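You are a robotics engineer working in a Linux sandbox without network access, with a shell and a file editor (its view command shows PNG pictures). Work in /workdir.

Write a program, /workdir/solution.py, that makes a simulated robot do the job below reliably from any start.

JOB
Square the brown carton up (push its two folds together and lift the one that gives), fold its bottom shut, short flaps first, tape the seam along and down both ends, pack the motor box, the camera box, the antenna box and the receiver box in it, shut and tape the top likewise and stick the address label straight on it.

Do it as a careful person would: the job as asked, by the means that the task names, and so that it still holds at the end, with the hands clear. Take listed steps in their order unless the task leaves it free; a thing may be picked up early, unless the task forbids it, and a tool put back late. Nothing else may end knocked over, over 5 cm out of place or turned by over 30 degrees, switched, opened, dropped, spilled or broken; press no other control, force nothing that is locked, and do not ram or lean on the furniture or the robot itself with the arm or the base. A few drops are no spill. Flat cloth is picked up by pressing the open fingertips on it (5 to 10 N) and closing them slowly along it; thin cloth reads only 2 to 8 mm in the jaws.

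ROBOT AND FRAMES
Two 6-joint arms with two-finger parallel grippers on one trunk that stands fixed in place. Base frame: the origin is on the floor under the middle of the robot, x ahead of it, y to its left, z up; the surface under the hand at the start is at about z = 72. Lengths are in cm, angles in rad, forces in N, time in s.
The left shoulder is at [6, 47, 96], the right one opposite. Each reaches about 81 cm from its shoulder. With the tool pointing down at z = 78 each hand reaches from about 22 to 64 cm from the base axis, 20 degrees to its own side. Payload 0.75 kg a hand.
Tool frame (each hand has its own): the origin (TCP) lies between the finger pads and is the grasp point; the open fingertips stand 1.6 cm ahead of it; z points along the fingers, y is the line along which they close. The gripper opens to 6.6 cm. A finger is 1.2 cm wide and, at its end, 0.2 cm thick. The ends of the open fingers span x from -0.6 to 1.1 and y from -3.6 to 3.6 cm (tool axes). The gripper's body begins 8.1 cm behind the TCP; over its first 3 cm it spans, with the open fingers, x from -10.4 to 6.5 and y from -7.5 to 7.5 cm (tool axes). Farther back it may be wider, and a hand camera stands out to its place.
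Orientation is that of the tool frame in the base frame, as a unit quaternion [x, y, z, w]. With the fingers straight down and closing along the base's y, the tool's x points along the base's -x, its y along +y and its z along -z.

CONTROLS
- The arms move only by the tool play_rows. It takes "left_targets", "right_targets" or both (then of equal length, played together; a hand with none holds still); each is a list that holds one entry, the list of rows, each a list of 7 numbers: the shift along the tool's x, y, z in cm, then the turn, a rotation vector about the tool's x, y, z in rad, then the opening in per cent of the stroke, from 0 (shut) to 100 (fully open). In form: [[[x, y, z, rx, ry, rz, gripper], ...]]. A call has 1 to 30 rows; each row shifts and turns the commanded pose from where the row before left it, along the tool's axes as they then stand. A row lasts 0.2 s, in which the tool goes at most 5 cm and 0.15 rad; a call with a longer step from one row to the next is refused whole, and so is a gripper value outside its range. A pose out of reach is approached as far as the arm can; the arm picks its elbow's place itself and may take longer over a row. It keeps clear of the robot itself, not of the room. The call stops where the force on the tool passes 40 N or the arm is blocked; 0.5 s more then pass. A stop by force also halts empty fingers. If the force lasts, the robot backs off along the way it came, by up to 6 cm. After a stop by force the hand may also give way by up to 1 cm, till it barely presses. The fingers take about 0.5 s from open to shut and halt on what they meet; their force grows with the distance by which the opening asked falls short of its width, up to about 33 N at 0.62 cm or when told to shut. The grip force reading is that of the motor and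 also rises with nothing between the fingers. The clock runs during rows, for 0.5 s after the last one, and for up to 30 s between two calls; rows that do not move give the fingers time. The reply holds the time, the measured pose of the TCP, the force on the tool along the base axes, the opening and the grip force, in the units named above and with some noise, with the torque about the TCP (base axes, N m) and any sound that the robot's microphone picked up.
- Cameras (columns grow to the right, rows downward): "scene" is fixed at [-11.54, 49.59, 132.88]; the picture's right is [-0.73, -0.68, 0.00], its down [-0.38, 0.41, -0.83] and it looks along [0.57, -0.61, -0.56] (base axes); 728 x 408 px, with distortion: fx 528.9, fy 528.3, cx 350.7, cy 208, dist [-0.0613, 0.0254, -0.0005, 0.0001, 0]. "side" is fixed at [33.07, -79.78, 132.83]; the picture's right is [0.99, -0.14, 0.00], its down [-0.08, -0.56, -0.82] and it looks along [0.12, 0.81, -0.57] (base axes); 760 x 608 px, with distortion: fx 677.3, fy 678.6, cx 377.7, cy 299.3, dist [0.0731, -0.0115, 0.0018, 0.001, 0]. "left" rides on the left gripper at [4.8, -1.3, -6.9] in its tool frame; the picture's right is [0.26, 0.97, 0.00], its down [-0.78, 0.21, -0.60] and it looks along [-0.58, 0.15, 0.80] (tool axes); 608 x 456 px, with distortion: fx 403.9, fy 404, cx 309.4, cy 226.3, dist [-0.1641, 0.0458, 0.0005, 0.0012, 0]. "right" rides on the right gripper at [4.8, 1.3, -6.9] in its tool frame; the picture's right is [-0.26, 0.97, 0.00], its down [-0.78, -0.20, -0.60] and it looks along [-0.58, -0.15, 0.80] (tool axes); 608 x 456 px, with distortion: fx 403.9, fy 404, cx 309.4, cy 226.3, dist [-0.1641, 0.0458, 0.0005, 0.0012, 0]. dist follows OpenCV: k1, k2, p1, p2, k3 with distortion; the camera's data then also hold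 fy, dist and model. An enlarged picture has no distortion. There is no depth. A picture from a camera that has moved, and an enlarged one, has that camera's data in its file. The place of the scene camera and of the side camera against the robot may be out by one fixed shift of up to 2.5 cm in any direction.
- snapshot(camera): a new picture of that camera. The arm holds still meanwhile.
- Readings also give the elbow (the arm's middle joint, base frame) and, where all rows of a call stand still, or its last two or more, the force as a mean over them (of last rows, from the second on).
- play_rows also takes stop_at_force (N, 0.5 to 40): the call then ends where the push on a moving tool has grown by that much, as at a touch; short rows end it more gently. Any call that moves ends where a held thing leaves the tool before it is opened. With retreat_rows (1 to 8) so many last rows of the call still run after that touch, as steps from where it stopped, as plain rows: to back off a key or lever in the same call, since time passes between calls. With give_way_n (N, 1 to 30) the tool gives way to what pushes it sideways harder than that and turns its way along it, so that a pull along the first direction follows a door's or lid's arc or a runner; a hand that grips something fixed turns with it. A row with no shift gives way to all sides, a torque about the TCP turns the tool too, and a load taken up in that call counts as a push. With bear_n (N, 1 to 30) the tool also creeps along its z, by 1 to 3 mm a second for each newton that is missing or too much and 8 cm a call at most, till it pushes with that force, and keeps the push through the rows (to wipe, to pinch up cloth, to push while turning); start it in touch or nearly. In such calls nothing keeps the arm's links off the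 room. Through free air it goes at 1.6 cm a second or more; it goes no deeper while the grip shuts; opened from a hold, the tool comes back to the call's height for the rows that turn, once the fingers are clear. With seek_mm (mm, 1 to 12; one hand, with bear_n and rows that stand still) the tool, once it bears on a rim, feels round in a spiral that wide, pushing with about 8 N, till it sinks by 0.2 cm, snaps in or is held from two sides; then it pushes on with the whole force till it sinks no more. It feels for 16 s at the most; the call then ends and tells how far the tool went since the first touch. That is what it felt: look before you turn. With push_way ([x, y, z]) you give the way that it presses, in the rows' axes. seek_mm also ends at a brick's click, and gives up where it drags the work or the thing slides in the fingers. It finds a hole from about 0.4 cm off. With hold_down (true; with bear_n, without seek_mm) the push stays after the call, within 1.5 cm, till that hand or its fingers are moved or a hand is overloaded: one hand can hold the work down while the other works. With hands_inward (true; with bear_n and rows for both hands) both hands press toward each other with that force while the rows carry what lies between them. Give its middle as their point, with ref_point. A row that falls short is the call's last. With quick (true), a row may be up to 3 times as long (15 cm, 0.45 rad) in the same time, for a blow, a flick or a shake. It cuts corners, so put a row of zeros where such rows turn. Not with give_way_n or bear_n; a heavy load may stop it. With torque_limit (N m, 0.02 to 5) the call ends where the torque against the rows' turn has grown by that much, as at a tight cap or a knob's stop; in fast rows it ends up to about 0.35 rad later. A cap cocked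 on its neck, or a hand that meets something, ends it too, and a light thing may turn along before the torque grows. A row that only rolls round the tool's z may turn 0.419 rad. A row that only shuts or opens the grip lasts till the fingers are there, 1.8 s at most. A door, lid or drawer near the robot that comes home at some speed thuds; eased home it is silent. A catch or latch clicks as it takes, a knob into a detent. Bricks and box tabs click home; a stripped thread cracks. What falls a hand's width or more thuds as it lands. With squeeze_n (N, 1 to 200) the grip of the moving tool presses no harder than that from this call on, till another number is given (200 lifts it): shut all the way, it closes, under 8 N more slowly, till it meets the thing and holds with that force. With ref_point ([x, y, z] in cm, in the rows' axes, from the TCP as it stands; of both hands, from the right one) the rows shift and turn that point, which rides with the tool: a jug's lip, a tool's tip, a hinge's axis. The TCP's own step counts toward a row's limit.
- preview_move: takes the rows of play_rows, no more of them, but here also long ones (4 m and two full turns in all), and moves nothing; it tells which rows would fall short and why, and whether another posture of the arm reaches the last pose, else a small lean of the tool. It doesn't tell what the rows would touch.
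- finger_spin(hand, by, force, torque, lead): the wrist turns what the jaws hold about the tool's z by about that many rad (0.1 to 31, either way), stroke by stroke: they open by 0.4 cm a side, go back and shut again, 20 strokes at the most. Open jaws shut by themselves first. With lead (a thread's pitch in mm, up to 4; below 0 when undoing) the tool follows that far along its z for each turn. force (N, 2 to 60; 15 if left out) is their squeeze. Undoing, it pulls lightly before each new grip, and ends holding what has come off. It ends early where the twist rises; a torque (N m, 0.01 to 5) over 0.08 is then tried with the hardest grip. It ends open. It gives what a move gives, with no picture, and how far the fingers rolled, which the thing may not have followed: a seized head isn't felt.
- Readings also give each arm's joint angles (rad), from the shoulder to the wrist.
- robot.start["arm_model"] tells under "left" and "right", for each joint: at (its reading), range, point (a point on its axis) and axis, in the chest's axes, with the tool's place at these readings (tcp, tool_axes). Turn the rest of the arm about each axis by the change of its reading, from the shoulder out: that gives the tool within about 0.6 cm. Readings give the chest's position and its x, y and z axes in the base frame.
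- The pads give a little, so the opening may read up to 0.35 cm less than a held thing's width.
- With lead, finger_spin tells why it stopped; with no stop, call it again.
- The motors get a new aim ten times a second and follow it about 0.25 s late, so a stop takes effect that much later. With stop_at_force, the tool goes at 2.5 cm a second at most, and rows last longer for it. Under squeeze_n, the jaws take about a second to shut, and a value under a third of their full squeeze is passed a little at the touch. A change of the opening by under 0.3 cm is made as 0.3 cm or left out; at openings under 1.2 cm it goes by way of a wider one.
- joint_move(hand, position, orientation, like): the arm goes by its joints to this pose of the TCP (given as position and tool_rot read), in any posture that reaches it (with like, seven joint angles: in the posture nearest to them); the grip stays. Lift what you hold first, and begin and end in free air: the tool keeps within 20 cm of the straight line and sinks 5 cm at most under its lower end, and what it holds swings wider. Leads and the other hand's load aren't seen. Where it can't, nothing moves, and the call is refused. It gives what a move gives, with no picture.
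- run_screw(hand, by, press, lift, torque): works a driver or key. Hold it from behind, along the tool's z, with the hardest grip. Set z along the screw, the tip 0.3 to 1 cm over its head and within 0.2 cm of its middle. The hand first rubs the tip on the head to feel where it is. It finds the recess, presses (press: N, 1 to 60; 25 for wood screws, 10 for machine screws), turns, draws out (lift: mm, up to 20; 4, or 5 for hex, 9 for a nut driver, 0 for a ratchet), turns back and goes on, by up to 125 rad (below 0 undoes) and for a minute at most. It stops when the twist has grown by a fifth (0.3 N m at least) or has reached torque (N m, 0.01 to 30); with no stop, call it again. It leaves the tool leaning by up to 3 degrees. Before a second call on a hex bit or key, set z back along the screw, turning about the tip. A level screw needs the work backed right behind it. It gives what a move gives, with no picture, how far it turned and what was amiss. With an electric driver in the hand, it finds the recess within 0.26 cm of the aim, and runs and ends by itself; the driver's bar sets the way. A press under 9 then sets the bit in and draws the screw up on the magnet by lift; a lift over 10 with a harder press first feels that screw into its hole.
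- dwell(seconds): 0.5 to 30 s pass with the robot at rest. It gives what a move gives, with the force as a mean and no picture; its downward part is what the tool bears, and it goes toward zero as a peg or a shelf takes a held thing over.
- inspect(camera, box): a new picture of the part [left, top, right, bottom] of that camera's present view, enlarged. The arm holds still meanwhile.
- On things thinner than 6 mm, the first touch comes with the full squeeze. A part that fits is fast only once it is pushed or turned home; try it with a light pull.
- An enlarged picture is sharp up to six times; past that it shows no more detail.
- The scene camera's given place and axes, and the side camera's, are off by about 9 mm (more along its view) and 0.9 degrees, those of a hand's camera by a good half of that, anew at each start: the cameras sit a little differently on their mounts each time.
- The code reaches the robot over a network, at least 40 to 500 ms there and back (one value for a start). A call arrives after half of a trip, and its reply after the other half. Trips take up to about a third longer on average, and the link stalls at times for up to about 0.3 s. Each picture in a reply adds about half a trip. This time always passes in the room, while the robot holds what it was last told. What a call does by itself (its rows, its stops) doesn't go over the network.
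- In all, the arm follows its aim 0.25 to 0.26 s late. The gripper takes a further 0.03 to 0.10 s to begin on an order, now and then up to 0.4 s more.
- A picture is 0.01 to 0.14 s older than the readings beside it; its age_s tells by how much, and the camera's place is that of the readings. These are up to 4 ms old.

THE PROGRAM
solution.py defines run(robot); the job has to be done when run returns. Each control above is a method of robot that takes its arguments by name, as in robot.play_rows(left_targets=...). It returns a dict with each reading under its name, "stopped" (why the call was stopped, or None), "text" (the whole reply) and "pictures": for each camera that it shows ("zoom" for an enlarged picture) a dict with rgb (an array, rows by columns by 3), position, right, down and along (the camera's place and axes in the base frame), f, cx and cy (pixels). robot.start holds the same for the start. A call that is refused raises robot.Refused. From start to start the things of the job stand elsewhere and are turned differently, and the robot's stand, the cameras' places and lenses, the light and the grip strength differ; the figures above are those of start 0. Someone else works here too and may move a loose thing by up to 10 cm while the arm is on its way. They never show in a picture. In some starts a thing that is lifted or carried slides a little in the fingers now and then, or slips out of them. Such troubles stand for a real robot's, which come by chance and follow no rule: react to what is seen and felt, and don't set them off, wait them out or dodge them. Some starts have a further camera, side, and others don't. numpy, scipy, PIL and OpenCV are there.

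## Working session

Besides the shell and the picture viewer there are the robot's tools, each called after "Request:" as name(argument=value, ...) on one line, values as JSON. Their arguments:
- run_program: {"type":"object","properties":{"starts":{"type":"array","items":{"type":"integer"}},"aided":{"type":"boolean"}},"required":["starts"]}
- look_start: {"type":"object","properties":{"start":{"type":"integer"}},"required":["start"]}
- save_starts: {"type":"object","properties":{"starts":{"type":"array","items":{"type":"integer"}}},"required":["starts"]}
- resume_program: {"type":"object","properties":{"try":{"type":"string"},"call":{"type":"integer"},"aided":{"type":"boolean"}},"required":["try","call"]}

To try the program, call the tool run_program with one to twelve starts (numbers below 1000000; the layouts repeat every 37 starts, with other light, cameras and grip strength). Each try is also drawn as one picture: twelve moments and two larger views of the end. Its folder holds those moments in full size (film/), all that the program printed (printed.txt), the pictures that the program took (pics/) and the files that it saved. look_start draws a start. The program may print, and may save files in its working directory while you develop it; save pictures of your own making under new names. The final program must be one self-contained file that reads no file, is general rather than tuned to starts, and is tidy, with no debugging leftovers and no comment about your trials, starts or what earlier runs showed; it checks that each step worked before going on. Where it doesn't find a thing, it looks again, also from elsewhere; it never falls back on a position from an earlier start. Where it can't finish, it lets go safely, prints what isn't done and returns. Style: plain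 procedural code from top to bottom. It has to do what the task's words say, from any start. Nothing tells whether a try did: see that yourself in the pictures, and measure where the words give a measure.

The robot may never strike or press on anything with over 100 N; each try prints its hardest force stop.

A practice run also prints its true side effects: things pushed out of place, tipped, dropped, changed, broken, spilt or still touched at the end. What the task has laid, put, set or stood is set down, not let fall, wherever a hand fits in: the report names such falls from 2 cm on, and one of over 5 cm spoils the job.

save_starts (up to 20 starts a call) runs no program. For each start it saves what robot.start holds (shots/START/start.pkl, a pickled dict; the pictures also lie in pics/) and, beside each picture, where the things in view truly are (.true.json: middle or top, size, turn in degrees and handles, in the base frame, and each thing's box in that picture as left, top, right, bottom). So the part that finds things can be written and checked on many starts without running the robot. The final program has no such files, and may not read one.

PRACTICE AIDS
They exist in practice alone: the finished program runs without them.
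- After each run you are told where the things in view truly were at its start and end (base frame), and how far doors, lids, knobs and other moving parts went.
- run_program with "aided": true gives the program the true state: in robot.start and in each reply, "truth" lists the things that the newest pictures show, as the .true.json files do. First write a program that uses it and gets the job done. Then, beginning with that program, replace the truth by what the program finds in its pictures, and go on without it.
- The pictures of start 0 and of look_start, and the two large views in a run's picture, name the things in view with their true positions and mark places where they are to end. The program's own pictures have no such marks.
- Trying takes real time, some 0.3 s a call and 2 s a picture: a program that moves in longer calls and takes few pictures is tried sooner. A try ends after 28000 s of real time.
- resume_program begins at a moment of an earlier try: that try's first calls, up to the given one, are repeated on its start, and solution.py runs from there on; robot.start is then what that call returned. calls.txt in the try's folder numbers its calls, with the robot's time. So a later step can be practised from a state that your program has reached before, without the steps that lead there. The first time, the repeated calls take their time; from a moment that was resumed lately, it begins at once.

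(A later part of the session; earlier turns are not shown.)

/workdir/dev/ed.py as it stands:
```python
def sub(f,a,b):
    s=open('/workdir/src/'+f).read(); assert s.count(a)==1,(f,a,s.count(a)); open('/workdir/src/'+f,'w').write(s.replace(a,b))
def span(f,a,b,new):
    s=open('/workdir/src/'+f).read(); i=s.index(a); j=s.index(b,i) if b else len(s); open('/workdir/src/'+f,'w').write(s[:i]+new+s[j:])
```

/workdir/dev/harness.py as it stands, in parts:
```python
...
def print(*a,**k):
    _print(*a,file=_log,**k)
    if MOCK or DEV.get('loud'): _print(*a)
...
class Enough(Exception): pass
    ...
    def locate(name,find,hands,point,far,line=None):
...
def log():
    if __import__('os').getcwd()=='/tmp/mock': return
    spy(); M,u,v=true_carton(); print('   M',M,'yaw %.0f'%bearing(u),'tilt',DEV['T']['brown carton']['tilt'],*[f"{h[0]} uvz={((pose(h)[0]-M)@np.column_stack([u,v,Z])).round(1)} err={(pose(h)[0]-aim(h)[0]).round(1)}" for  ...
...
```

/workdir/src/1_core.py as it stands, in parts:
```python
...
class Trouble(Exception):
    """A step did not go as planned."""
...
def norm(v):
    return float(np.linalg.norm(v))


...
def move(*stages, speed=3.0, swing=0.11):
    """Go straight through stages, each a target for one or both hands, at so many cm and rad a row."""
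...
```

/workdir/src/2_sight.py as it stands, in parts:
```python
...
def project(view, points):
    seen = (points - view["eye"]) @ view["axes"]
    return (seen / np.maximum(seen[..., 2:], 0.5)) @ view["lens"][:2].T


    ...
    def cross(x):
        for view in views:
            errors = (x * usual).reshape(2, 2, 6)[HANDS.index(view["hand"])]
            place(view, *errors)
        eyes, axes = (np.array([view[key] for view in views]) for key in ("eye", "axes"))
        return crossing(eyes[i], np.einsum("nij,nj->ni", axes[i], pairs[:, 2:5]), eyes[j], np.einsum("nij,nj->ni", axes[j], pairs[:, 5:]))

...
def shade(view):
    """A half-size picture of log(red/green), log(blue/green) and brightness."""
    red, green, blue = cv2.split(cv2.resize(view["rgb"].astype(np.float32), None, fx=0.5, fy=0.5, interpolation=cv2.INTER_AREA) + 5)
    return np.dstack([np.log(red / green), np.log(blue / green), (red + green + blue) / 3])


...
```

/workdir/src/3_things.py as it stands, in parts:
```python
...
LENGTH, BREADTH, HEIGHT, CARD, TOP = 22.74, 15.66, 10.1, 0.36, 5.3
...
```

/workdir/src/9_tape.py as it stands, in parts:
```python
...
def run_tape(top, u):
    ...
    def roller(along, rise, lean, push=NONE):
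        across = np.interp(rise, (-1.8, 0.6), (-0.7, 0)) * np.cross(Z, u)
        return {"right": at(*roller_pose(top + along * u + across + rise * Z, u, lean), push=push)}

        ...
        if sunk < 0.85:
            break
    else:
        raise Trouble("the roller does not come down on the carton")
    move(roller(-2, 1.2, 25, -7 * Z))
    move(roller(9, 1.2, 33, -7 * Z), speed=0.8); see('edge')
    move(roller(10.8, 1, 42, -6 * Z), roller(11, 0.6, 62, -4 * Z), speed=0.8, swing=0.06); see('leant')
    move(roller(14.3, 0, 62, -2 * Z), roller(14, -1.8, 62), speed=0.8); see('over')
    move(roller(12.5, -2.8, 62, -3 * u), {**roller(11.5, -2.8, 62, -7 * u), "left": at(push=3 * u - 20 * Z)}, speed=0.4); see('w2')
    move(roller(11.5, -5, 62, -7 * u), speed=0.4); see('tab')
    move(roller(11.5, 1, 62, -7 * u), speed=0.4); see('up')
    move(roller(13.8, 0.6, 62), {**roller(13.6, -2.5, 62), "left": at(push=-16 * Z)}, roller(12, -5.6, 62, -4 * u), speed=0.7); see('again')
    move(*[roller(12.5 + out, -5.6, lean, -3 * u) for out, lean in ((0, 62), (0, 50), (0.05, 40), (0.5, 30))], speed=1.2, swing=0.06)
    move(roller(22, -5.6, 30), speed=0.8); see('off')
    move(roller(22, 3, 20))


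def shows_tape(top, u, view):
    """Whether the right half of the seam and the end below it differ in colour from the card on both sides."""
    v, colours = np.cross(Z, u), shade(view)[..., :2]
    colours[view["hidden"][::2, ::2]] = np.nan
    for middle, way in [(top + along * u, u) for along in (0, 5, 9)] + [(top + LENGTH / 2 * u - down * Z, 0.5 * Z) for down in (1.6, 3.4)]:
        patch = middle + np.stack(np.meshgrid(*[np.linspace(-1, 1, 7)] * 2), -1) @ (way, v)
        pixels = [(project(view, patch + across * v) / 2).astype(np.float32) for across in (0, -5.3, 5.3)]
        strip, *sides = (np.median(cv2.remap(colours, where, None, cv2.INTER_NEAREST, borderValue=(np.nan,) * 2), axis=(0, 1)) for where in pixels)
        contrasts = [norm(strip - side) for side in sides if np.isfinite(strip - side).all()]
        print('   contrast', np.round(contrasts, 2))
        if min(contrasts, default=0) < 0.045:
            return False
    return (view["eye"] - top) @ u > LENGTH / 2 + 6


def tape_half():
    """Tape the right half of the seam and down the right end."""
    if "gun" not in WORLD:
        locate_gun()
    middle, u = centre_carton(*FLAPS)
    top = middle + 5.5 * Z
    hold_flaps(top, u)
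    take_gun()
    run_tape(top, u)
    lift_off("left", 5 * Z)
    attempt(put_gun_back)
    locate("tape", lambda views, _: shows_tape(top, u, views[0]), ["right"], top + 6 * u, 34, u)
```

```bash
cd /workdir && cat > dev/tsq.py <<'E'
import sys,re,glob,collections,numpy as np
R=[]
for pat in sys.argv[1:]:
  for f in sorted(glob.glob(f'/workdir/runs/{pat}_*/log.txt')):
    cur=None;heard=''
    for l in open(f):
        l=l.strip()
        if l.startswith('CHECKPOINT'): step=l.split()[1]; cur=None
        if l.startswith('hung'): cur=dict(run=f.split('/')[3].replace('_start','/'),step=step[-1],c=[],h={}); R.append(cur); heard=''; continue
        if cur is None: continue
        if 'heard' in l: heard+=''.join(w[0] for w in re.findall('rip|snap',l))
        m=re.match(r'(down|edge|leant|over|w2|tab|up|again|off) t=.*uvz \[(.*?)\]',l)
        if m: cur[m[1]]=np.array(m[2].split(),float); cur['h'][m[1]]=heard; heard=''
        m=re.match(r'contrast \[(.*?)\]',l)
        if m: cur['c'].append(min(map(float,m[1].split() or [0])))
R=[r for r in R if 'off' in r and abs(r['w2'][1])<3 and r['w2'][2]<-3 and len(r['c'])>4 and min(r['c'][:3])>0.1]
for top in (0,1):
    C=collections.defaultdict(list)
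    for r in R:
        if (r['step'] in '34')==top: C['|'.join(r['h'][k] for k in('over','w2','tab','up','again','off'))+(' BAD' if r['c'][3]<0.1 else '')].append((r['w2'][2],r['tab'][2],r['up'][2]))
    print('top' if top else 'bottom')
    for k,v in sorted(C.items(),key=lambda kv:-len(kv[1])): print('  ',k.ljust(26),len(v),np.mean(v,0).round(1))
g=[r['c'] for r in R if r['c'][3]>0.1]
print(np.percentile([c[3]/c[4] for c in g],[0,5,50,95,100]).round(2),np.percentile([c[3]/c[2] for c in g],[0,5,50,95,100]).round(2),np.percentile([c[4]/c[2] for c in g],[0,5,50,95,100]).round(2),np.percentile([c[4] for c in g],[0,5,50]),np.percentile([c[2] for c in g],[0,5,50]))
E
python3 dev/tsq.py 136 137 138 140
```

```text
bottom
   |r||rr||s                  16 [-4.7 -6.7 -0.9]
   |r|r|rr||s                 15 [-4.1 -6.   0.7]
   |r||r|r|s                  8 [-4.7 -6.7 -2. ]
   |r||rr|r|s                 7 [-4.5 -6.4 -1.3]
   |r|r|rr|r|s                5 [-4.2 -6.1 -1.3]
   |sr||rr||s                 5 [-5.  -6.9 -1.3]
   |r||||s                    4 [-4.3 -6.3 -0.2]
   |sr||r|r|s BAD             2 [-5.  -7.2 -2.8]
   |r|r|r|r|s                 1 [-4.  -5.7 -1.1]
   ||sr|rr|r|s                1 [-4.5 -6.5 -1.7]
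   ||sr|r|r|s BAD             1 [-4.8 -6.9 -2.5]
   |||r|r|s BAD               1 [-5.3 -7.5 -2.8]
   |r|r|rrr||s                1 [-4.2 -6.3  0.2]
   ||sr|rr||s                 1 [-4.7 -6.7 -1.7]
   |r|r|r||s                  1 [-4.  -6.   0.7]
   |r||r||s                   1 [-4.5 -6.5 -0.8]
   |||srr||s                  1 [-4.8 -6.8 -1. ]
   |r||rrr||s                 1 [-4.6 -6.4  0.4]
   ||r|rr|r|s                 1 [-4.5 -6.6 -0.7]
top
   |r|rsr|srr||s              10 [-4.1 -6.2  0.6]
   |r|sr|rsrr|sr|s            5 [-5.  -7.1 -1.4]
   |r|sr|srr|sr|s             5 [-4.5 -6.6  0. ]
   |r|sr|srr||s               5 [-4.5 -6.5  0.3]
   |r||||s                    3 [-4.3 -6.4  0.4]
   |r|sr|srr|rsr|s            2 [-4.6 -6.6 -0.6]
   |r|sr|rsr|rsr|s            2 [-4.7 -6.8 -2. ]
   |r|rsr|srr|sr|s            2 [-4.2 -6.2  0.8]
   |r|sr|rsrr|rsr|s           2 [-4.8 -6.8 -0.8]
   |r|sr|rsrr||s              2 [-4.8 -7.1 -0.8]
   |r|sr||sr|s                1 [-4.5 -6.7 -1.4]
   |r|sr|r||s                 1 [-4.7 -6.8 -1.5]
   |r|sr|rsr|rr|s             1 [-4.8 -7.  -2.4]
   |r|sr|sr||srs              1 [-4.6 -6.5  0.3]
   |r|rsr|srrr||s             1 [-4.2 -6.2  0.4]
   |sr|sr|rsrr||s             1 [-4.9 -6.8 -0.9]
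   |r|sr|rsrr|r|s             1 [-4.6 -6.8  0.3]
   |r|sr|rsrr||srs            1 [-4.9 -6.9 -1.1]
   |sr|sr|rsrr|sr|s           1 [-5.2 -7.1 -1.5]
   |r|r|rr||s                 1 [-3.5 -5.5  1. ]
   |r|||sr|s                  1 [-3.2 -5.1  1.3]
   |r|sr|srrr||s              1 [-4.4 -6.6  0.1]
   |sr|sr|srr|rsr|s           1 [-4.8 -6.6 -0.6]
   ||sr|sr||s                 1 [-4.2 -6.4  0.2]
[0.96 1.02 1.09 1.21 1.4 ] [0.24 0.29 0.52 0.86 1.  ] [0.21 0.26 0.47 0.8  1.02] [0.13 0.15 0.27] [0.51 0.53 0.59]
```

Request:
resume_program(try="139_start1001", call=494, aided=true)

```text
start 1001: the program ran to its end; ended at 990 s after 2 calls; force stops 0; side effects: ct carton back top is still touched; ct carton front top is still touched; ct gun is still touched; picture: runs/145_start1001/film.png
truly, at the start (base frame, cm): brown carton middle [41.5, -11.5, 72.2], turned -90.0 degrees; motor box middle [30.5, 19.5, 74.0], turned -86.0 degrees; brown carton inside top [37.0, -11.5, 79.8], turned -90.0 degrees; camera box middle [28.0, 12.7, 73.8], turned 6.0 degrees; antenna box middle [42.2, 23.3, 73.4], turned 20.0 degrees; receiver box middle [47.1, 4.9, 73.2], turned 104.0 degrees; address label middle [51.8, 17.0, 79.5], turned -90.0 degrees; brown carton back wall middle [41.5, -26.5, 73.1], turned to 178.0 degrees (shut 90.0, open 0.0); brown carton back bottom flap middle [32.6, -26.5, 73.1], turned to 0.0 degrees (shut 90.0, open 0.0); brown carton front bottom flap middle [32.6, -11.5, 72.2], turned to 0.0 degrees (shut 90.0, open 0.0); brown carton left wall middle [41.5, -8.0, 72.8], turned to 2.0 degrees (shut 90.0, open 0.0); brown carton left bottom flap middle [33.0, -8.0, 72.8], turned to 0.0 degrees (shut 90.0, open 0.0); brown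 carton right wall middle [41.5, -30.0, 72.4], turned to 2.0 degrees (shut 90.0, open 0.0); brown carton right bottom flap middle [33.0, -30.0, 72.4], turned to -0.0 degrees (shut 90.0, open 0.0); brown carton back top flap middle [50.4, -26.5, 73.1], turned to 0.0 degrees (shut 90.0, open 0.0); brown carton front top flap middle [50.4, -11.5, 72.2], turned to 0.0 degrees (shut 90.0, open 0.0)
truly, at the end (base frame, cm): brown carton middle [29.6, -12.5, 77.2], turned 86.0 degrees; address label middle [51.8, 17.0, 79.5], turned -90.0 degrees; brown carton right top flap middle [37.8, -5.5, 81.4], turned to 97.0 degrees (shut 90.0, open 0.0); brown carton right wall middle [38.0, -1.7, 77.2], turned to 89.3 degrees (shut 90.0, open 0.0); brown carton back top flap middle [41.2, -13.1, 82.2], turned to 90.7 degrees (shut 90.0, open 0.0); brown carton front top flap middle [33.4, -12.7, 82.2], turned to 90.9 degrees (shut 90.0, open 0.0); red tape gun middle [36.6, -34.4, 88.1], turned 84.0 degrees; brown carton back wall middle [45.0, -13.3, 77.2], turned to 90.7 degrees (shut 90.0, open 0.0); brown carton front bottom flap middle [33.4, -12.7, 72.2], turned to 90.1 degrees (shut 90.0, open 0.0); brown carton left top flap middle [36.8, -20.3, 81.3], turned to 99.8 degrees (shut 90.0, open 0.0); brown carton left wall middle [36.6, -24.1, 77.2], turned to 89.3 degrees (shut 90.0, open 0.0); label feeder middle [55.6, 17.0, 75.7], turned -90.0 degrees; power lead middle [41.8, -74.2, 72.3]; power lead middle [28.2, -74.2, 72.3]; carton leaflet middle [74.9, -19.0, 85.3], turned -90.0 degrees
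truly, parts that move: brown carton back wall turns from 90 (shut) to 0 (open) degrees: 178 at the start, 90.7 to 178 on the way, 90.7 at the end; brown carton back bottom flap turns from 90 (shut) to 0 (open) degrees: 0 at the start, 0 to 0 on the way, 0 at the end; brown carton front bottom flap turns from 90 (shut) to 0 (open) degrees: 0 at the start, 0 to 90.1 on the way, 90.1 at the end; brown carton left wall turns from 90 (shut) to 0 (open) degrees: 2 at the start, 2 to 89.3 on the way, 89.3 at the end; brown carton left bottom flap turns from 90 (shut) to 0 (open) degrees: 0 at the start, 0 to 0 on the way, 0 at the end; brown carton right wall turns from 90 (shut) to 0 (open) degrees: 2 at the start, 2 to 89.3 on the way, 89.3 at the end; brown carton right bottom flap turns from 90 (shut) to 0 (open) degrees: -0 at the start, -0 to -0 on the way, -0 at the end; brown carton back top flap turns from 90 (shut) to 0 (open) degrees: 0 at the start, 0 to 90.7 on the way, 90.7 at the end
['time_s: 990.0', 'heard: snap, rip'] ['stopped', 'text', 'time_s', 'heard', 'truth', 'pictures', 'arm_model']
true [ 37.23 -13.03  77.2 ] -93.99999999999997
  start t=990.0 roller uvz [12.2  1.2 -6.8] swivel 0.8 (1.5) play -6.7 off model [-0.1 -2.3  1. ] F [  1. -10.   2.] w 2.29 grip 33.1 
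   carton [29.6, -12.5, 77.2] 86.0 90 Bt=90.7 Ft=90.9 Lt=99.8 Rt=97

END None t 990.0 calls 2 real 17
```

```bash
cd /workdir && python3 - <<'E'
import sys; sys.path.insert(0,'dev')
from ed import *
sub('9_tape.py','''move(roller(12.5, -2.8, 62, -3 * u), {**roller(11.5, -2.8, 62, -7 * u),''','''move(roller(12.5, -1.9, 62, -3 * u), {**roller(11.5, -1.8, 62, -7 * u),''')
span('9_tape.py','def shows_tape','def tape_half','''def tape_contrasts(top, u, view):
    """How much the right half of the seam and the end below it differ in colour from the card on both sides; nan where hidden."""
    v, colours, contrasts = np.cross(Z, u), shade(view)[..., :2], []
    colours[view["hidden"][::2, ::2]] = np.nan
    for middle, way in [(top + along * u, u) for along in (0, 5, 9)] + [(top + LENGTH / 2 * u - down * Z, 0.5 * Z) for down in (0.9, 1.7, 2.5, 3.3)]:
        patch = middle + np.stack(np.meshgrid(*[np.linspace(-1, 1, 7)] * 2), -1) @ (way, v)
        pixels = [(project(view, patch + across * v) / 2).astype(np.float32) for across in (0, -5.3, 5.3)]
        strip, *sides = (np.median(cv2.remap(colours, where, None, cv2.INTER_NEAREST, borderValue=(np.nan,) * 2), axis=(0, 1)) for where in pixels)
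        contrasts.append(np.fmin(*[norm(strip - side) for side in sides]))
    return np.array(contrasts)


def check_tape(top, u):
    def clear(views, _):
        return (views[0]["eye"] - top) @ u > LENGTH / 2 + 6 and np.isfinite(tape_contrasts(top, u, views[0])).all()

    contrasts = tape_contrasts(top, u, locate("seam", clear, ["right"], top + 6 * u, 34, u)[0])
    print('   contrasts', contrasts)
    if contrasts.min() < max(0.045, 0.13 * contrasts.max()):
        raise Trouble("the tape does not run along the seam and down the end")


''')
sub('9_tape.py','''    locate("tape", lambda views, _: shows_tape(top, u, views[0]), ["right"], top + 6 * u, 34, u)''','''    check_tape(top, u)''')
E
sed -n '/^def tape_contrasts/,$p' src/9_tape.py | tail -22; cat dev/views.py | head -30; grep -n "def shade" -A8 src/2_sight.py; grep -n "def centre_carton" -A22 src/7_turn.py
```

```text
def check_tape(top, u):
    def clear(views, _):
        return (views[0]["eye"] - top) @ u > LENGTH / 2 + 6 and np.isfinite(tape_contrasts(top, u, views[0])).all()

    contrasts = tape_contrasts(top, u, locate("seam", clear, ["right"], top + 6 * u, 34, u)[0])
    print('   contrasts', contrasts)
    if contrasts.min() < max(0.045, 0.13 * contrasts.max()):
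        raise Trouble("the tape does not run along the seam and down the end")


def tape_half():
    """Tape the right half of the seam and down the right end."""
    if "gun" not in WORLD:
        locate_gun()
    middle, u = centre_carton(*FLAPS)
    top = middle + 5.5 * Z
    hold_flaps(top, u)
    take_gun()
    run_tape(top, u)
    lift_off("left", 5 * Z)
    attempt(put_gun_back)
    check_tape(top, u)
VIEWS={'left': [[0.925, 0.585, 1.28, -0.283, 1.195, 0.159], [1.118, 0.568, 1.57, -0.922, 1.457, -0.251], [1.005, 0.335, 1.55, -0.651, 1.116, -0.714], [0.928, -0.073, 2.114, -0.775, 1.216, -0.253], [0.383, -0.033, 2.048, -0.204, 0.811, -1.219], [0.149, -0.443, 2.507, 0.233, 0.832, -1.191], [0.599, 0.465, 1.434, 0.249, 1.135, -0.729], [0.733, 0.641, 0.978, 0.356, 1.724, -0.132], [0.365, 0.452, 1.308, 0.376, 1.8, -0.046], [0.348, 0.897, 1.202, 1.007, 1.79, -0.248], [0.222, 0.028, 2.399, 1.54, 0.899, 0.341], [0.581, -0.161, 2.568, 1.794, 0.626, -0.169], [0.392, 0.106, 2.404, 1.608, 0.925, -0.647], [-0.197, -0.234, 2.744, 1.377, 1.172, -0.587], [0.771, 0.251, 1.956, 1.138, 0.391, 0.158], [0.268, 0.077, 1.942, 0.738, 1.111, 0.962], [0.827, -0.037, 1.962, 0.327, 1.016, 1.068], [1.06, 0.068, 1.855, -0.007, 0.939, 1.227], [0.571, 0.341, 1.612, 0.112, 0.79, 1.23], [0.623, 0.487, 1.236, 0.597, 1.143, 1.642], [0.953, 0.035, 1.977, -0.25, 0.646, 2.502], [0.973, 0.857, 0.924, -0.522, 0.653, 2.652], [0.003, 0.173, 2.219, 1.554, 0.713, 2.015], [1.116, 0.537, 1.047, -0.793, 1.802, -1.482], [1.104, 0.692, 0.973, -0.819, 1.746, -2.293], [1.294, 0.711, 1.187, -1.211, 1.114, -2.493]], 'right': [[0.38, 0.44, 1.315, 0.6, 1.243, 1.441], [0.781, 0.536, 1.233, 0.988, 0.874, 1.453], [0.763, 0.319, 1.796, 1.459, 0.39, 1.389], [0.634, 0.621, 0.962, 0.62, 1.128, 2.026], [0.954, 0.789, 0.986, -0.098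, 0.696, 1.938], [0.794, 0.331, 1.615, -0.128, 0.78, 1.481], [1.139, 0.426, 1.657, -0.534, 0.414, 2.024], [1.028, 0.088, 1.993, -0.414, 0.496, 2.704], [0.962, 0.052, 1.943, -0.307, 1.054, 0.63], [1.167, 0.266, 1.793, -0.564, 1.525, 0.032], [0.956, 0.366, 1.383, -0.129, 1.721, -0.117], [0.482, 0.02, 1.901, 0.49, 1.129, 0.454], [0.396, 0.149, 1.983, 1.126, 1.038, 0.136], [0.617, 0.516, 1.223, 0.19, 1.676, -0.855], [0.906, 0.745, 0.762, -0.112, 1.777, -0.584], [0.96, 0.46, 1.471, -0.545, 0.988, -0.758], [0.368, 0.13, 2.089, -0.058, 0.457, -1.447], [0.076, 0.195, 1.927, 0.596, 1.099, -0.897], [0.958, 0.527, 1.169, -0.63, 1.669, -1.715], [1.155, 0.531, 1.69, -1.428, 0.976, -0.915], [1.37, 0.269, 2.113, -1.338, 1.373, -0.919], [1.488, 0.201, 2.033, -1.347, 1.075, -1.645], [1.293, 0.232, 1.975, -1.342, 0.641, -2.181], [1.213, 0.64, 1.245, -1.234, 0.666, -2.041], [0.777, 0.521, 1.182, -0.121, 0.879, -2.773], [-0.063, -0.277, 2.666, 1.749, 0.521, 1.96]]}
142:def shade(view):
143-    """A half-size picture of log(red/green), log(blue/green) and brightness."""
144-    red, green, blue = cv2.split(cv2.resize(view["rgb"].astype(np.float32), None, fx=0.5, fy=0.5, interpolation=cv2.INTER_AREA) + 5)
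145-    return np.dstack([np.log(red / green), np.log(blue / green), (red + green + blue) / 3])
146-
147-
148-def filled(likeness, span):
149-    """A colour's map with the print and glare filled in that lie between patches less than a span of pixels apart."""
150-    _, patches, stats, _ = cv2.connectedComponentsWithStats((likeness > 0.2).astype(np.uint8))
172:def centre_carton(*free):
173-    """Look at the standing carton, and bring it to the bench with u to the right if it is not there; returns its middle and u."""
174-    for _ in range(7):
175-        middle, u = locate_carton(*free)
176-        off = wrap(-90 - JOB["carton"]["yaw"] - 30) + 30
177-        if abs(off) < 7 and norm((middle - JOB["bench"])[:2]) < 1.8:
178-            return middle, u
179-        bring_carton(off)
180-    raise Trouble("the carton does not turn into place")
181-
182-
183-def swap_ends():
184-    """Name the carton's ends the other way round, so that centring it turns it half round."""
185-    carton = JOB["carton"]
186-    set_carton(yaw=carton["yaw"] - 180, **{flap: carton[other] for flap, other in zip(FLAPS, FLAPS[2:] + FLAPS[:2])})
187-
188-
189-def turn_over():
190-    """Turn the carton from its taped bottom up to its open top up."""
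191-    if not JOB["carton"]["under"]:
192-        centre_carton()
193-        choose_bench(6.7, 69)
194-        roll_carton(vec(-1.1, 0, 0.3), **{**UNFOLDED, "under": 90})
```

```bash
cd /workdir; cat src/9_tape.py; cat dev/m9.py; grep -n "shows_tape" -r dev/*.py src | head
```

```text
# ---------------------------------------------------------------- taping

GRASP, NOSE, ROLLER = vec(-7.7, -1.6, -1.0), vec(15.4, -1.6, -2.4), vec(14.4, -5.05, 0)
HANDLE = np.vstack([point + 0.5 * (CIRCLE * cos(slope) + Z * sin(slope)) for slope in (-90, -45, 0, 45, 90)
                    for point in corners(block((-8.55, -1.6, 0), np.eye(3), (11.6, 1.1, 2.4)))]
                   + [corners(block((-2.2, -1.6, 0), np.eye(3), (0.5, 3.2, 4)))])


def locate_gun():
    middle, seen = JOB["gun"][0], []

    def find(views, radius):
        seen.extend(views)
        return find_gun(seen, middle, 1.2 * radius)

    locate("tape gun", find, ["right"], middle, 36)
    return seen


def gun_arc(place, angle=0, tilt=0, slide=0):
    """The hand on the handle, with the fingers tilted toward the gun's nose, while the gun stands on that at an angle.

    While it is still low, a gun that lies far away slides to where the arm can stand it upright.
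    """
    origin, yaw, up = place
    axes = turn(Z, yaw)
    nose = origin + axes @ (NOSE * (1, up, 1))
    outward = (nose - shoulder("right")) * (1, 1, 0)
    nose = nose - (heading(yaw) if heading(yaw) @ unit(outward) > 0.5 else unit(outward)) * min(angle / 28, 1) * max(0, norm(outward) - 53)
    return nose + axes @ turn(Y, angle) @ (GRASP - slide * X - NOSE), axes @ turn(Y, -tilt) @ frame(-Z, up * Y)


def hung_gun(swivel, slide, depth):
    """The gun's origin and axes in the tool's axes; at a swivel of 0 it is in line with the fingers."""
    axes = turn(Y, swivel) @ np.column_stack([Z, Y, -X])
    return depth * X - axes @ (GRASP - slide * X), axes


def note_gun(*hung):
    origin, axes = hung_gun(*hung)
    load = np.vstack([middle + skin(-half, half, 2) @ axes.T for middle, _, half in gun_parts(origin, axes)])
    ARM["right"].update(load=load, holds=("gun",), point=origin + axes @ ROLLER)
    JOB["hung"] = hung


def take_gun():
    """Take the gun by its handle and lift it in a light grip, so that it swivels till it hangs from the fingers."""
    views = locate_gun()
    tip, tool = gun_arc(JOB["gun"])
    if clearance("right", [(tip + rise * Z, tool) for rise in (0, 3, 7)], 4.5, ("gun",)) < -1:
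        raise Trouble("the right hand cannot get at the tape gun")
    reach({"right": at(tip + 7 * Z, tool, 4.5)})
    close = picture("right")
    place, _ = fit_gun(views + [close], *JOB["gun"])
    total, count = agreement([close], gun_layers(*gun_frame(*place))[:1])
    print('   close %.2f %d' % (total / (count + 1), count), place[0] - JOB["gun"][0], place[1] - JOB["gun"][1])
    if total < 0 or norm(place[0] - JOB["gun"][0]) > 2:
        raise Trouble("the tape gun is no longer where it was")
    set_gun(place)
    tip, tool = gun_arc(JOB["gun"])
    go("right", tip + 3.5 * Z, tool)
    settle("right")
    go("right", tip, speed=1.2)
    squeeze("right", 8)
    check_gun()
    note_gun(1, 0.5, 1.1)
    WORLD.pop("gun", None)
    move(*[{"right": at(*gun_arc(JOB["gun"], angle, angle / 7))} for angle in range(10, 91, 10)], speed=1.5)
    shift("right", 0.8 * Z)
    squeeze("right", 200)
    shift("right", 4 * Z - 3 * heading(JOB["gun"][1]), speed=1.5)
    check_gun()


def measure_gun():
    """See by the outline of its handle how the gun hangs between the fingers."""
    check_gun()
    view, (tip, tool) = picture("right"), pose("right")
    view["hidden"][:] = False
    red = (tint(view, "red") > 0.3) & (np.linalg.norm((shade(view) - ARM["right"]["white"])[..., :2], axis=-1) > 0.4)
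    count, patches, stats, _ = cv2.connectedComponentsWithStats(cv2.erode(red.astype(np.uint8), None))
    if count < 2:
        raise Trouble("the tape gun's handle is not to be seen")
    patch = cv2.dilate((patches == 1 + stats[1:, cv2.CC_STAT_AREA].argmax()).astype(np.uint8), None)
    view["handle"] = cv2.fillConvexPoly(np.full(red.shape, -1, np.float32), cv2.convexHull(cv2.findNonZero(patch)), 1)

    def model(swivel, slide, depth, aside):
        origin, axes = hung_gun(swivel, slide, depth)
        return [("handle", [tip + (origin + aside * Y + HANDLE @ axes.T) @ tool.T])]

    (swivel, slide, depth, _), quality = fit([view], model, (*JOB["hung"], 0), (2, 0.4, 0.3, 0.2))
    print('   hung', vec(swivel, slide, depth, quality))
    if quality < 0.7 or not -11 < swivel < 14:
        raise Trouble("the tape gun does not hang as it should")
    note_gun(swivel, slide + 0.6, depth)


def check_gun():
    if not 1.5 < width("right") < 3:
        raise Trouble("the right hand does not hold the tape gun")


def lay_gun_down():
    """Stand the gun on its nose where it came from and lower its handle."""
    home, (swivel, slide, _) = JOB["gun home"], JOB["hung"]
    arc = [gun_arc(home, 58 * share, (32 + swivel) * share, slide) for share in np.linspace(1, 0, 7)]
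    reach({"right": at(arc[0][0] + 6 * Z, arc[0][1])})
    move(*[{"right": at(*target)} for target in arc], speed=1.3)
    release("right", 4.5)
    shift("right", 8 * Z)
    set_gun(home)


def put_gun_back():
    """Lay the gun down; where it has slipped from the hand, pick it up first."""
    if not ARM["right"]["holds"] and JOB["gun"] is not JOB["gun home"]:
        take_gun()
    if ARM["right"]["holds"]:
        lay_gun_down()


def roller_pose(point, u, lean):
    """The right hand's pose that puts the middle of the roller at a point, with the gun leaning along u."""
    axes = turn(np.cross(Z, u), lean) @ np.column_stack([-Z, -u, np.cross(Z, u)])
    tool = axes @ hung_gun(*JOB["hung"])[1].T
    return point - tool @ ARM["right"]["point"], tool


def run_tape(top, u):
    """Roll tape from the middle of the seam over the right end, down it and up again to press it on, and cut it off."""
    def roller(along, rise, lean, push=NONE):
        across = np.interp(rise, (-1.8, 0.6), (-0.7, 0)) * np.cross(Z, u)
        return {"right": at(*roller_pose(top + along * u + across + rise * Z, u, lean), push=push)}

    reach(roller(24, 5, 10))
    measure_gun()
    move(roller(6, 5, 25), roller(-2, 3, 25))
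    settle("right")
    for _ in range(4):
        move(*[roller(-2, 0.6, 25, -4 * Z)] * 2, speed=0.5); see('down')
        (tip, tool), (swivel, slide, depth) = pose("right"), JOB["hung"]
        sunk = 1.2 - (tip + tool @ ARM["right"]["point"] - top)[2]
        note_gun(swivel, slide - sunk / cos(25), depth)
        print('   sunk %.2f' % sunk)
        if sunk < 0.85:
            break
    else:
        raise Trouble("the roller does not come down on the carton")
    move(roller(-2, 1.2, 25, -7 * Z))
    move(roller(9, 1.2, 33, -7 * Z), speed=0.8); see('edge')
    move(roller(10.8, 1, 42, -6 * Z), roller(11, 0.6, 62, -4 * Z), speed=0.8, swing=0.06); see('leant')
    move(roller(14.3, 0, 62, -2 * Z), roller(14, -1.8, 62), speed=0.8); see('over')
    move(roller(12.5, -1.9, 62, -3 * u), {**roller(11.5, -1.8, 62, -7 * u), "left": at(push=3 * u - 20 * Z)}, speed=0.4); see('w2')
    move(roller(11.5, -5, 62, -7 * u), speed=0.4); see('tab')
    move(roller(11.5, 1, 62, -7 * u), speed=0.4); see('up')
    move(roller(13.8, 0.6, 62), {**roller(13.6, -2.5, 62), "left": at(push=-16 * Z)}, roller(12, -5.6, 62, -4 * u), speed=0.7); see('again')
    move(*[roller(12.5 + out, -5.6, lean, -3 * u) for out, lean in ((0, 62), (0, 50), (0.05, 40), (0.5, 30))], speed=1.2, swing=0.06)
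    move(roller(22, -5.6, 30), speed=0.8); see('off')
    move(roller(22, 3, 20))


def tape_contrasts(top, u, view):
    """How much the right half of the seam and the end below it differ in colour from the card on both sides; nan where hidden."""
    v, colours, contrasts = np.cross(Z, u), shade(view)[..., :2], []
    colours[view["hidden"][::2, ::2]] = np.nan
    for middle, way in [(top + along * u, u) for along in (0, 5, 9)] + [(top + LENGTH / 2 * u - down * Z, 0.5 * Z) for down in (0.9, 1.7, 2.5, 3.3)]:
        patch = middle + np.stack(np.meshgrid(*[np.linspace(-1, 1, 7)] * 2), -1) @ (way, v)
        pixels = [(project(view, patch + across * v) / 2).astype(np.float32) for across in (0, -5.3, 5.3)]
        strip, *sides = (np.median(cv2.remap(colours, where, None, cv2.INTER_NEAREST, borderValue=(np.nan,) * 2), axis=(0, 1)) for where in pixels)
        contrasts.append(np.fmin(*[norm(strip - side) for side in sides]))
    return np.array(contrasts)


def check_tape(top, u):
    def clear(views, _):
        return (views[0]["eye"] - top) @ u > LENGTH / 2 + 6 and np.isfinite(tape_contrasts(top, u, views[0])).all()

    contrasts = tape_contrasts(top, u, locate("seam", clear, ["right"], top + 6 * u, 34, u)[0])
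    print('   contrasts', contrasts)
    if contrasts.min() < max(0.045, 0.13 * contrasts.max()):
        raise Trouble("the tape does not run along the seam and down the end")


def tape_half():
    """Tape the right half of the seam and down the right end."""
    if "gun" not in WORLD:
        locate_gun()
    middle, u = centre_carton(*FLAPS)
    top = middle + 5.5 * Z
    hold_flaps(top, u)
    take_gun()
    run_tape(top, u)
    lift_off("left", 5 * Z)
    attempt(put_gun_back)
    check_tape(top, u)
DV=0.5
def main(robot):
    c=pickle.load(open('/workdir/runs/140_start1001/ck_tape_half3.pkl','rb')); ARM.update(c['ARM']); WORLD.update(c['WORLD']); JOB.update(c['JOB']); DEV.update(T=c['T'])
    LINK.update(robot=Spy(robot),reply=robot.start); spy()
    M,u,v=true_carton(); top=M+5.5*Z; print('true',M,bearing(u)); set_carton(x=M[0],y=M[1],yaw=bearing(u),near=90,far=90)
    note_gun(1.5,-1.0,0.85); WORLD.pop('gun',None); see('start')
    tip,tool=pose('right'); print('tool y bearing',bearing(tool[:,1]),'model',bearing(roller_pose(top,u,25)[1][:,1]))
    for h,q,push,op in(('right',inverse('right',*roller_pose(top-2*u+1.2*Z,u,25)),-7*Z,0),('left',joints('left'),-16*Z,5)):
        ARM[h].update(q=q,sent=forward(h,q),way=np.zeros(6),trim=np.zeros(6))
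        for _ in range(4): row(h,q,op,push)
    def roller(along, rise, lean, push=NONE):
        across = np.interp(rise, (-1.8, 0.6), (-0.7, 0)) * np.cross(Z, u) + DV * (lean > 60 and along > 11.2) * np.cross(Z, u)
        return {"right": at(*roller_pose(top + along * u + across + rise * Z, u, lean), push=push)}
    def s(t): see(t)
    move(roller(9, 1.2, 33, -7 * Z), speed=0.8); s('edge')
    move(roller(10.8, 1, 42, -6 * Z), roller(11, 0.6, 62, -4 * Z), speed=0.8, swing=0.06); s('leant')
    move(roller(14.3, 0, 62, -2 * Z), roller(14, -1.8, 62), speed=0.8); s('over')
    move(roller(12.5, -2.8, 62, -3 * u), {**roller(11.5, -2.8, 62, -7 * u), "left": at(push=3 * u - 20 * Z)}, speed=0.4); s('w2')
    move(roller(11.5, -5, 62, -7 * u), speed=0.4); s('tab')
    move(roller(11.5, 1, 62, -7 * u), speed=0.4); s('up')
    move(roller(13.8, 0.6, 62), {**roller(13.6, -2.5, 62), "left": at(push=-16 * Z)}, roller(12, -5.6, 62, -4 * u), speed=0.7); s('again')
    move(*[roller(12.5 + out, -5.6, lean, -3 * u) for out, lean in ((0, 62), (0, 50), (0.05, 40), (0.5, 30))], speed=1.2, swing=0.06)
    move(roller(22, -5.6, 30), speed=0.8); s('off')
    move(roller(22, 3, 20))
    lift_off("left", 5 * Z); lay_gun_down()
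    try: locate("tape", lambda views, _: shows_tape(top, u, views[0]), ["right"], top + 6 * u, 34, u)
    except Trouble as e: print(e)
    _print(*[l[:75]+'\n' for l in open('log.txt') if 'roller' in l or 'contrast' in l])
dev/m9.py:26:    try: locate("tape", lambda views, _: shows_tape(top, u, views[0]), ["right"], top + 6 * u, 34, u)
```

```bash
cd /workdir; cat dev/mk; cat dev/r; cat dev/harness.py | head -150; ls runs | tail -30
```

```text
#!/bin/bash
cd /workdir
if [ -z "$1" ]; then python3 dev/fin.py; else (for f in $(ls src/[0-9]*.py | LC_ALL=C sort); do cat $f; done; cat dev/harness.py "$@") > solution.py; python3 -c "import ast;ast.parse(open('solution.py').read())"; fi; date +%H:%M:%S
#!/bin/bash
# r [ck [stop]] : build the whole-job dev version; FILM="name:rows ..." films steps
cd /workdir; python3 - "$@" > dev/m0.py <<'P'
import sys,os
a=sys.argv[1:]+['','']
print("def main(robot):")
for f in os.environ.get('FILM','').split(): print("    filmed(%r,%s)"%tuple(f.split(':')))
print("    DEV['loud']=%r; whole(robot,%r,%r)"%(bool(os.environ.get('LOUD')),a[0] if a[0] not in('','-') else None,a[1] or None))
P
dev/mk dev/m0.py


# ================= development harness
import pickle, time, traceback
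np.set_printoptions(precision=2,suppress=True,linewidth=200)
DEV=dict(T={},n=0,views=[],fresh={},t0=time.time())
def _note(r):
    DEV['fresh']={t['name']:t for t in r.get('truth') or []}
    for n,t in DEV['fresh'].items(): DEV['T'][n]=dict(t,at=r.get('time_s',LINK.get('reply',{}).get('time_s',0)))
class Spy:
    def __init__(s,robot): s.robot=robot; s.start=robot.start; s.Refused=robot.Refused; _note(robot.start)
    def __getattr__(s,name):
        f=getattr(s.robot,name)
        def g(**k):
            DEV['n']+=1; t0=time.time(); r=f(**k); _note(r)
            if time.time()-t0>60:
                print('SLOW call',DEV['n'],name,'%.0f s'%(time.time()-t0)); DEV['slow']=DEV.get('slow',0)+time.time()-t0; DEV['troubles'].append('slow@%d'%DEV['n'])
                if DEV['slow']>400: raise SystemExit('SLOW')
            for l in r.get('text','').split('\n'):
                if l.startswith('heard'): print('     ',r.get('time_s'),l[:90])
            if r.get('stopped'): print('     ',r['time_s'],'STOP',r['stopped'])
            return r
        return g
_picture=picture
def picture(hand):
    v=_picture(hand)
    d={k:x for k,x in v.items() if k in('hand','lens','read','eye','axes','arms')}
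    d.update(jpg=cv2.imencode('.png',v['rgb'])[1],hid=np.packbits(v['hidden']),truth=dict(DEV['T']),fresh=list(DEV['fresh']),t=LINK['reply']['time_s'],n=DEV['n'],
             q={h:read_joints(h) for h in HANDS},w={h:width(h) for h in HANDS},ARM={h:dict(ARM[h]) for h in HANDS},WORLD=dict(WORLD),tag=DEV.get('tag'),job={k:x for k,x in JOB.items()})
    pickle.dump(d,open('view_%04d.pkl'%DEV['n'],'wb'))
    return v
def checkpoint(name):
    pickle.dump(dict(ARM=ARM,WORLD=WORLD,JOB=JOB,reply={k:v for k,v in LINK['reply'].items() if k!='pictures'},n=DEV['n'],T=DEV['T']),open(f'ck_{name}.pkl','wb'))
    print(f'CHECKPOINT {name} call {DEV["n"]} t={LINK["reply"]["time_s"]} real={time.time()-DEV["t0"]:.0f}')
def restore(robot,path):
    c=pickle.load(open('/workdir/runs/'+path,'rb')); WORLD.clear(); ARM.update(c['ARM']); WORLD.update(c['WORLD']); JOB.update(c['JOB']); DEV.update(n=c['n'],T=c['T'])
    LINK.update(robot=Spy(robot),reply=c['reply'],heard=[]); k=JOB.get('carton',{})
    for h in HANDS: ARM[h].setdefault('holds',None)
    d=max(norm(np.subtract(robot.start[h+'_position'],c['reply'][h+'_position'])) for h in HANDS)
    if d>1: raise SystemExit('REPLAY DIVERGED %.1f'%d)
    if 'short' in k: k.update(left=k['short'],right=k.pop('short'),near=k['long'],far=k.pop('long'))
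def show(tag,*hs):
    r=LINK['reply']
    for h in hs or HANDS:
        p=pose(h)[0]; print(f"   {tag} t={r['time_s']} {h[0]} p={p.round(1)} p-aim={p-aim(h)[0]} lag={(lag(h)*1000).round().astype(int)} F={np.round(r[h+'_contact_force'])} w={width(h)}")
def spy(cam='scene'):
    LINK['robot'].snapshot(camera=cam)
def angles():
    T=DEV['T']; ab={'left':'L','right':'R','front':'F','back':'B','bottom':'b','top':'t','wall':'W','flap':''}; now=LINK['reply']['time_s']
    c=T.get('brown carton',{})
    print('   carton',c.get('centre'),c.get('yaw'),c.get('tilt'),' '.join(''.join(ab[w] for w in n.split()[2:])+('=%g' if t['at']>=now-0.5 else '~%g')%t['now'] for n,t in sorted(T.items()) if 'now' in t and n.startswith('brown') and ('top' if JOB['carton']['under'] else 'bottom') in n))
def now(): return LINK['reply']['time_s']
def _watch(fn,key,truth,period,off=lambda t:0,dyaw=0):
    f=globals()[fn]
    def g(*a):
        t0=time.process_time(); ok=f(*a); k=key or a[0]; t=DEV['T'].get(truth or k)
        if not ok: print('    ',now(),fn,k,'NOT FOUND q=%.2f'%DEV.get('q',9))
        elif t: print('    ',now(),k,'err',(JOB[k][0]-t['centre']-off(t))[:2].round(1),'yaw %.1f'%wrap(JOB[k][1]-t['yaw']-dyaw,90 if k=='motor box' else period),'q=%.2f'%DEV.get('q',9),'cpu %.1f'%(time.process_time()-t0),'' if (truth or k) in DEV['fresh'] else '(old)')
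        return ok
    globals()[fn]=g
_fit=fit
def fit(*a,**k):
    r=_fit(*a,**k); DEV['q']=r[1]; return r
_watch('find_box',None,None,180); _watch('find_flat_carton','flat carton','brown carton',360,lambda t:7.6*heading(t['yaw']))
_watch('find_label','label','address label',360,dyaw=90); _watch('find_gun','gun','red tape gun',360)
_fc=find_carton
def find_carton(*a):
    t0=time.process_time(); ok=_fc(*a); c=JOB['carton']; t=DEV['T'].get('brown carton'); m,ax=carton_frame(c); e=''
    if t and 'brown carton' in DEV['fresh']:
        fronts=[m+sg*(BREADTH/2-0.18)*(ax@heading(c['shear'])) for sg in(1,-1)]; e=min((f-t['centre'] for f in fronts),key=norm).round(1); e=f"err {e} yaw {wrap(c['yaw']-t['yaw'],180):.1f}"
    print('    ',now(),'carton','' if ok else 'NOT FOUND',' '.join('%s %.1f'%(k,c[k]) for k in('x','y','yaw')),*('%s%.0f'%(k[0].upper(),c[k]) for k in a[0]),e,'q=%.2f cpu %.1f'%(DEV['q'],time.process_time()-t0)); return ok
MOCK=__import__('os').getcwd()=='/tmp/mock'
_print=print; _log=open('log.txt','w',buffering=1); DEV.update(depth=0,seen={},skip=None,troubles=[],stop=None,ck=None)
def print(*a,**k):
    _print(*a,file=_log,**k)
    if MOCK or DEV.get('loud'): _print(*a)
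_run,_attempt,_connect=run,attempt,connect
class Enough(Exception): pass
def attempt(step,*a):
    if DEV['depth'] or step is let_go: return _attempt(_noting(step),*a) if step is not let_go else _attempt(step,*a)
    n=step.__name__; DEV['seen'][n]=DEV['seen'].get(n,0)+1; tag=n+str(DEV['seen'][n])
    if DEV['skip']:
        if DEV['skip']!=tag and not (n=='park_box' and DEV['skip'].startswith(n)): return
        DEV['skip']=None; restore(LINK['robot'].robot,DEV['ck'])
    elif DEV['stop']==tag: raise Enough()
    else: checkpoint(tag)
    DEV['depth']+=1; DEV['step']=tag
    try: return _attempt(_noting(step),*a)
    finally:
        DEV['depth']-=1
        if 'carton' in JOB and not MOCK: angles()
def _noting(step):
    def f(*a):
        try: return step(*a)
        except (Trouble,LINK['robot'].Refused) as e:
            tb=traceback.extract_tb(e.__traceback__); DEV['troubles'].append('%s@%d %s: %s'%(DEV['step'],DEV['n'],'>'.join(x.name for x in tb[2:5]),str(e)[:60]))
            print('TROUBLE',now(),'call',DEV['n'],' > '.join('%s:%d'%(x.name,x.lineno) for x in tb[1:]),e)
            if not MOCK: spy(); show('at')
            raise
    f.__name__=step.__name__; return f
def connect(robot):
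    if DEV['ck']: restore(robot,DEV['ck'])
    else: _connect(Spy(robot))
def whole(robot,ck=None,stop=None):
    DEV.update(ck=ck,skip=ck and ck.split('/ck_')[1][:-4],stop=stop); _run(robot); checkpoint('end')
def run(robot):
    try: main(robot)
    except Enough: checkpoint(DEV['stop'])
    except Exception:
        e=traceback.format_exc(); print(e); _print(e[-500:])
    _print('END',DEV.get('step'),'t',LINK['reply']['time_s'],'calls',DEV['n'],'real %.0f'%(time.time()-DEV['t0']),*['\n '+t for t in DEV['troubles'][:6]])
if __import__('os').getcwd()=='/tmp/mock':
    def locate(name,find,hands,point,far,line=None):
        postures={hand: ARM[hand]["q"] if hand in hands or busy(hand) else REST for hand in HANDS}
        for hand in hands:
            q,eye=viewpoint(hand,point,far,postures[OTHER[hand]],[],line)
            if q is None: print('MOCK: no viewpoint',name,hand)
            else: postures[hand]=q
        travel({hand: (q, OPEN) for hand, q in postures.items() if not busy(hand)})
        if name=='carton' and JOB.get('carton',{}).get('shear',0)>80: set_carton(shear=90)
        return []
    def settle(*a,**k): pass
    def learn(hand): pass
    def spy(cam=0): pass
    def angles(): pass
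    def check_hold(*a): pass
def true_carton():
    t=DEV['T']['brown carton']; c=JOB['carton']; m,ax=carton_frame(c); yaw=c['yaw']+wrap(t['yaw']-c['yaw'],180); u=heading(yaw); v=np.cross(Z,u)
    return min((np.array(t['centre'])+sg*7.65*v for sg in(1,-1)),key=lambda p:norm(p-m)),u,v
def see(tag):
    spy(); t=DEV['T']['red tape gun']; c=np.array(t['centre']); d=c-t['handles'][0]; tip,tool=pose('right'); old='' if 'red tape gun' in DEV['fresh'] else 'OLD'
    if 'hung' in JOB and ARM['right']['load'] is not None:
        gz=unit(np.cross(d,tool[:,1])); gx=turn(gz,-10.3)@unit(d); gy=np.cross(gz,gx); P=c+14.4*gx-5.05*gy; l=gx@tool; s=''
        if 'carton' in JOB: M,u,v=true_carton(); r=P-M-5.5*Z; s='uvz %s'%vec(r@u,r@v,r[2]).round(1)
        print('  %s t=%s roller'%(tag,now()),s,'swivel %.1f (%.1f) play %.1f'%(np.degrees(np.arctan2(l[0],l[2])),JOB['hung'][0],np.degrees(np.arcsin(l[1]))),'off model',((P-tip)@tool-ARM['right']['point']).round(1),'F',np.round(LINK['reply']['right_contact_force']),'w',width('right'),'grip',LINK['reply']['right_grasp_force'],old)
    else: print('  ',tag,'gun',t['centre'],t['yaw'],t.get('tilt'),old)
def tapes():
    for n,t in DEV['T'].items():
        if 'tape' in n and n!='red tape gun': print('   TAPE',{k:x for k,x in t.items() if k!='box'})
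if __import__('os').getcwd()=='/tmp/mock':
    def find_gun(*a): return True
    def find_box(*a): return True
    def find_label(*a): return True
    def picture(h): return {}
    def measure_gun(): note_gun(float(__import__('os').environ.get('SW',-6)),1.8,0.9)
    def check_gun(): pass
    def see(t): pass
    def pose(hand): return aim(hand)
def log():
    if __import__('os').getcwd()=='/tmp/mock': return
138_start23
138_start26
138_start27
138_start3
138_start33
138_start36
138_start57
138_start67
138_start7
139_start1000
139_start1001
139_start1003
139_start1004
139_start1005
139_start1007
139_start1008
139_start1009
139_start1010
139_start1011
139_start1014
139_start999
140_start1001
140_start1009
140_start1015
140_start1016
141_start1001
142_start1001
143_start1001
144_start1001
145_start1001
```

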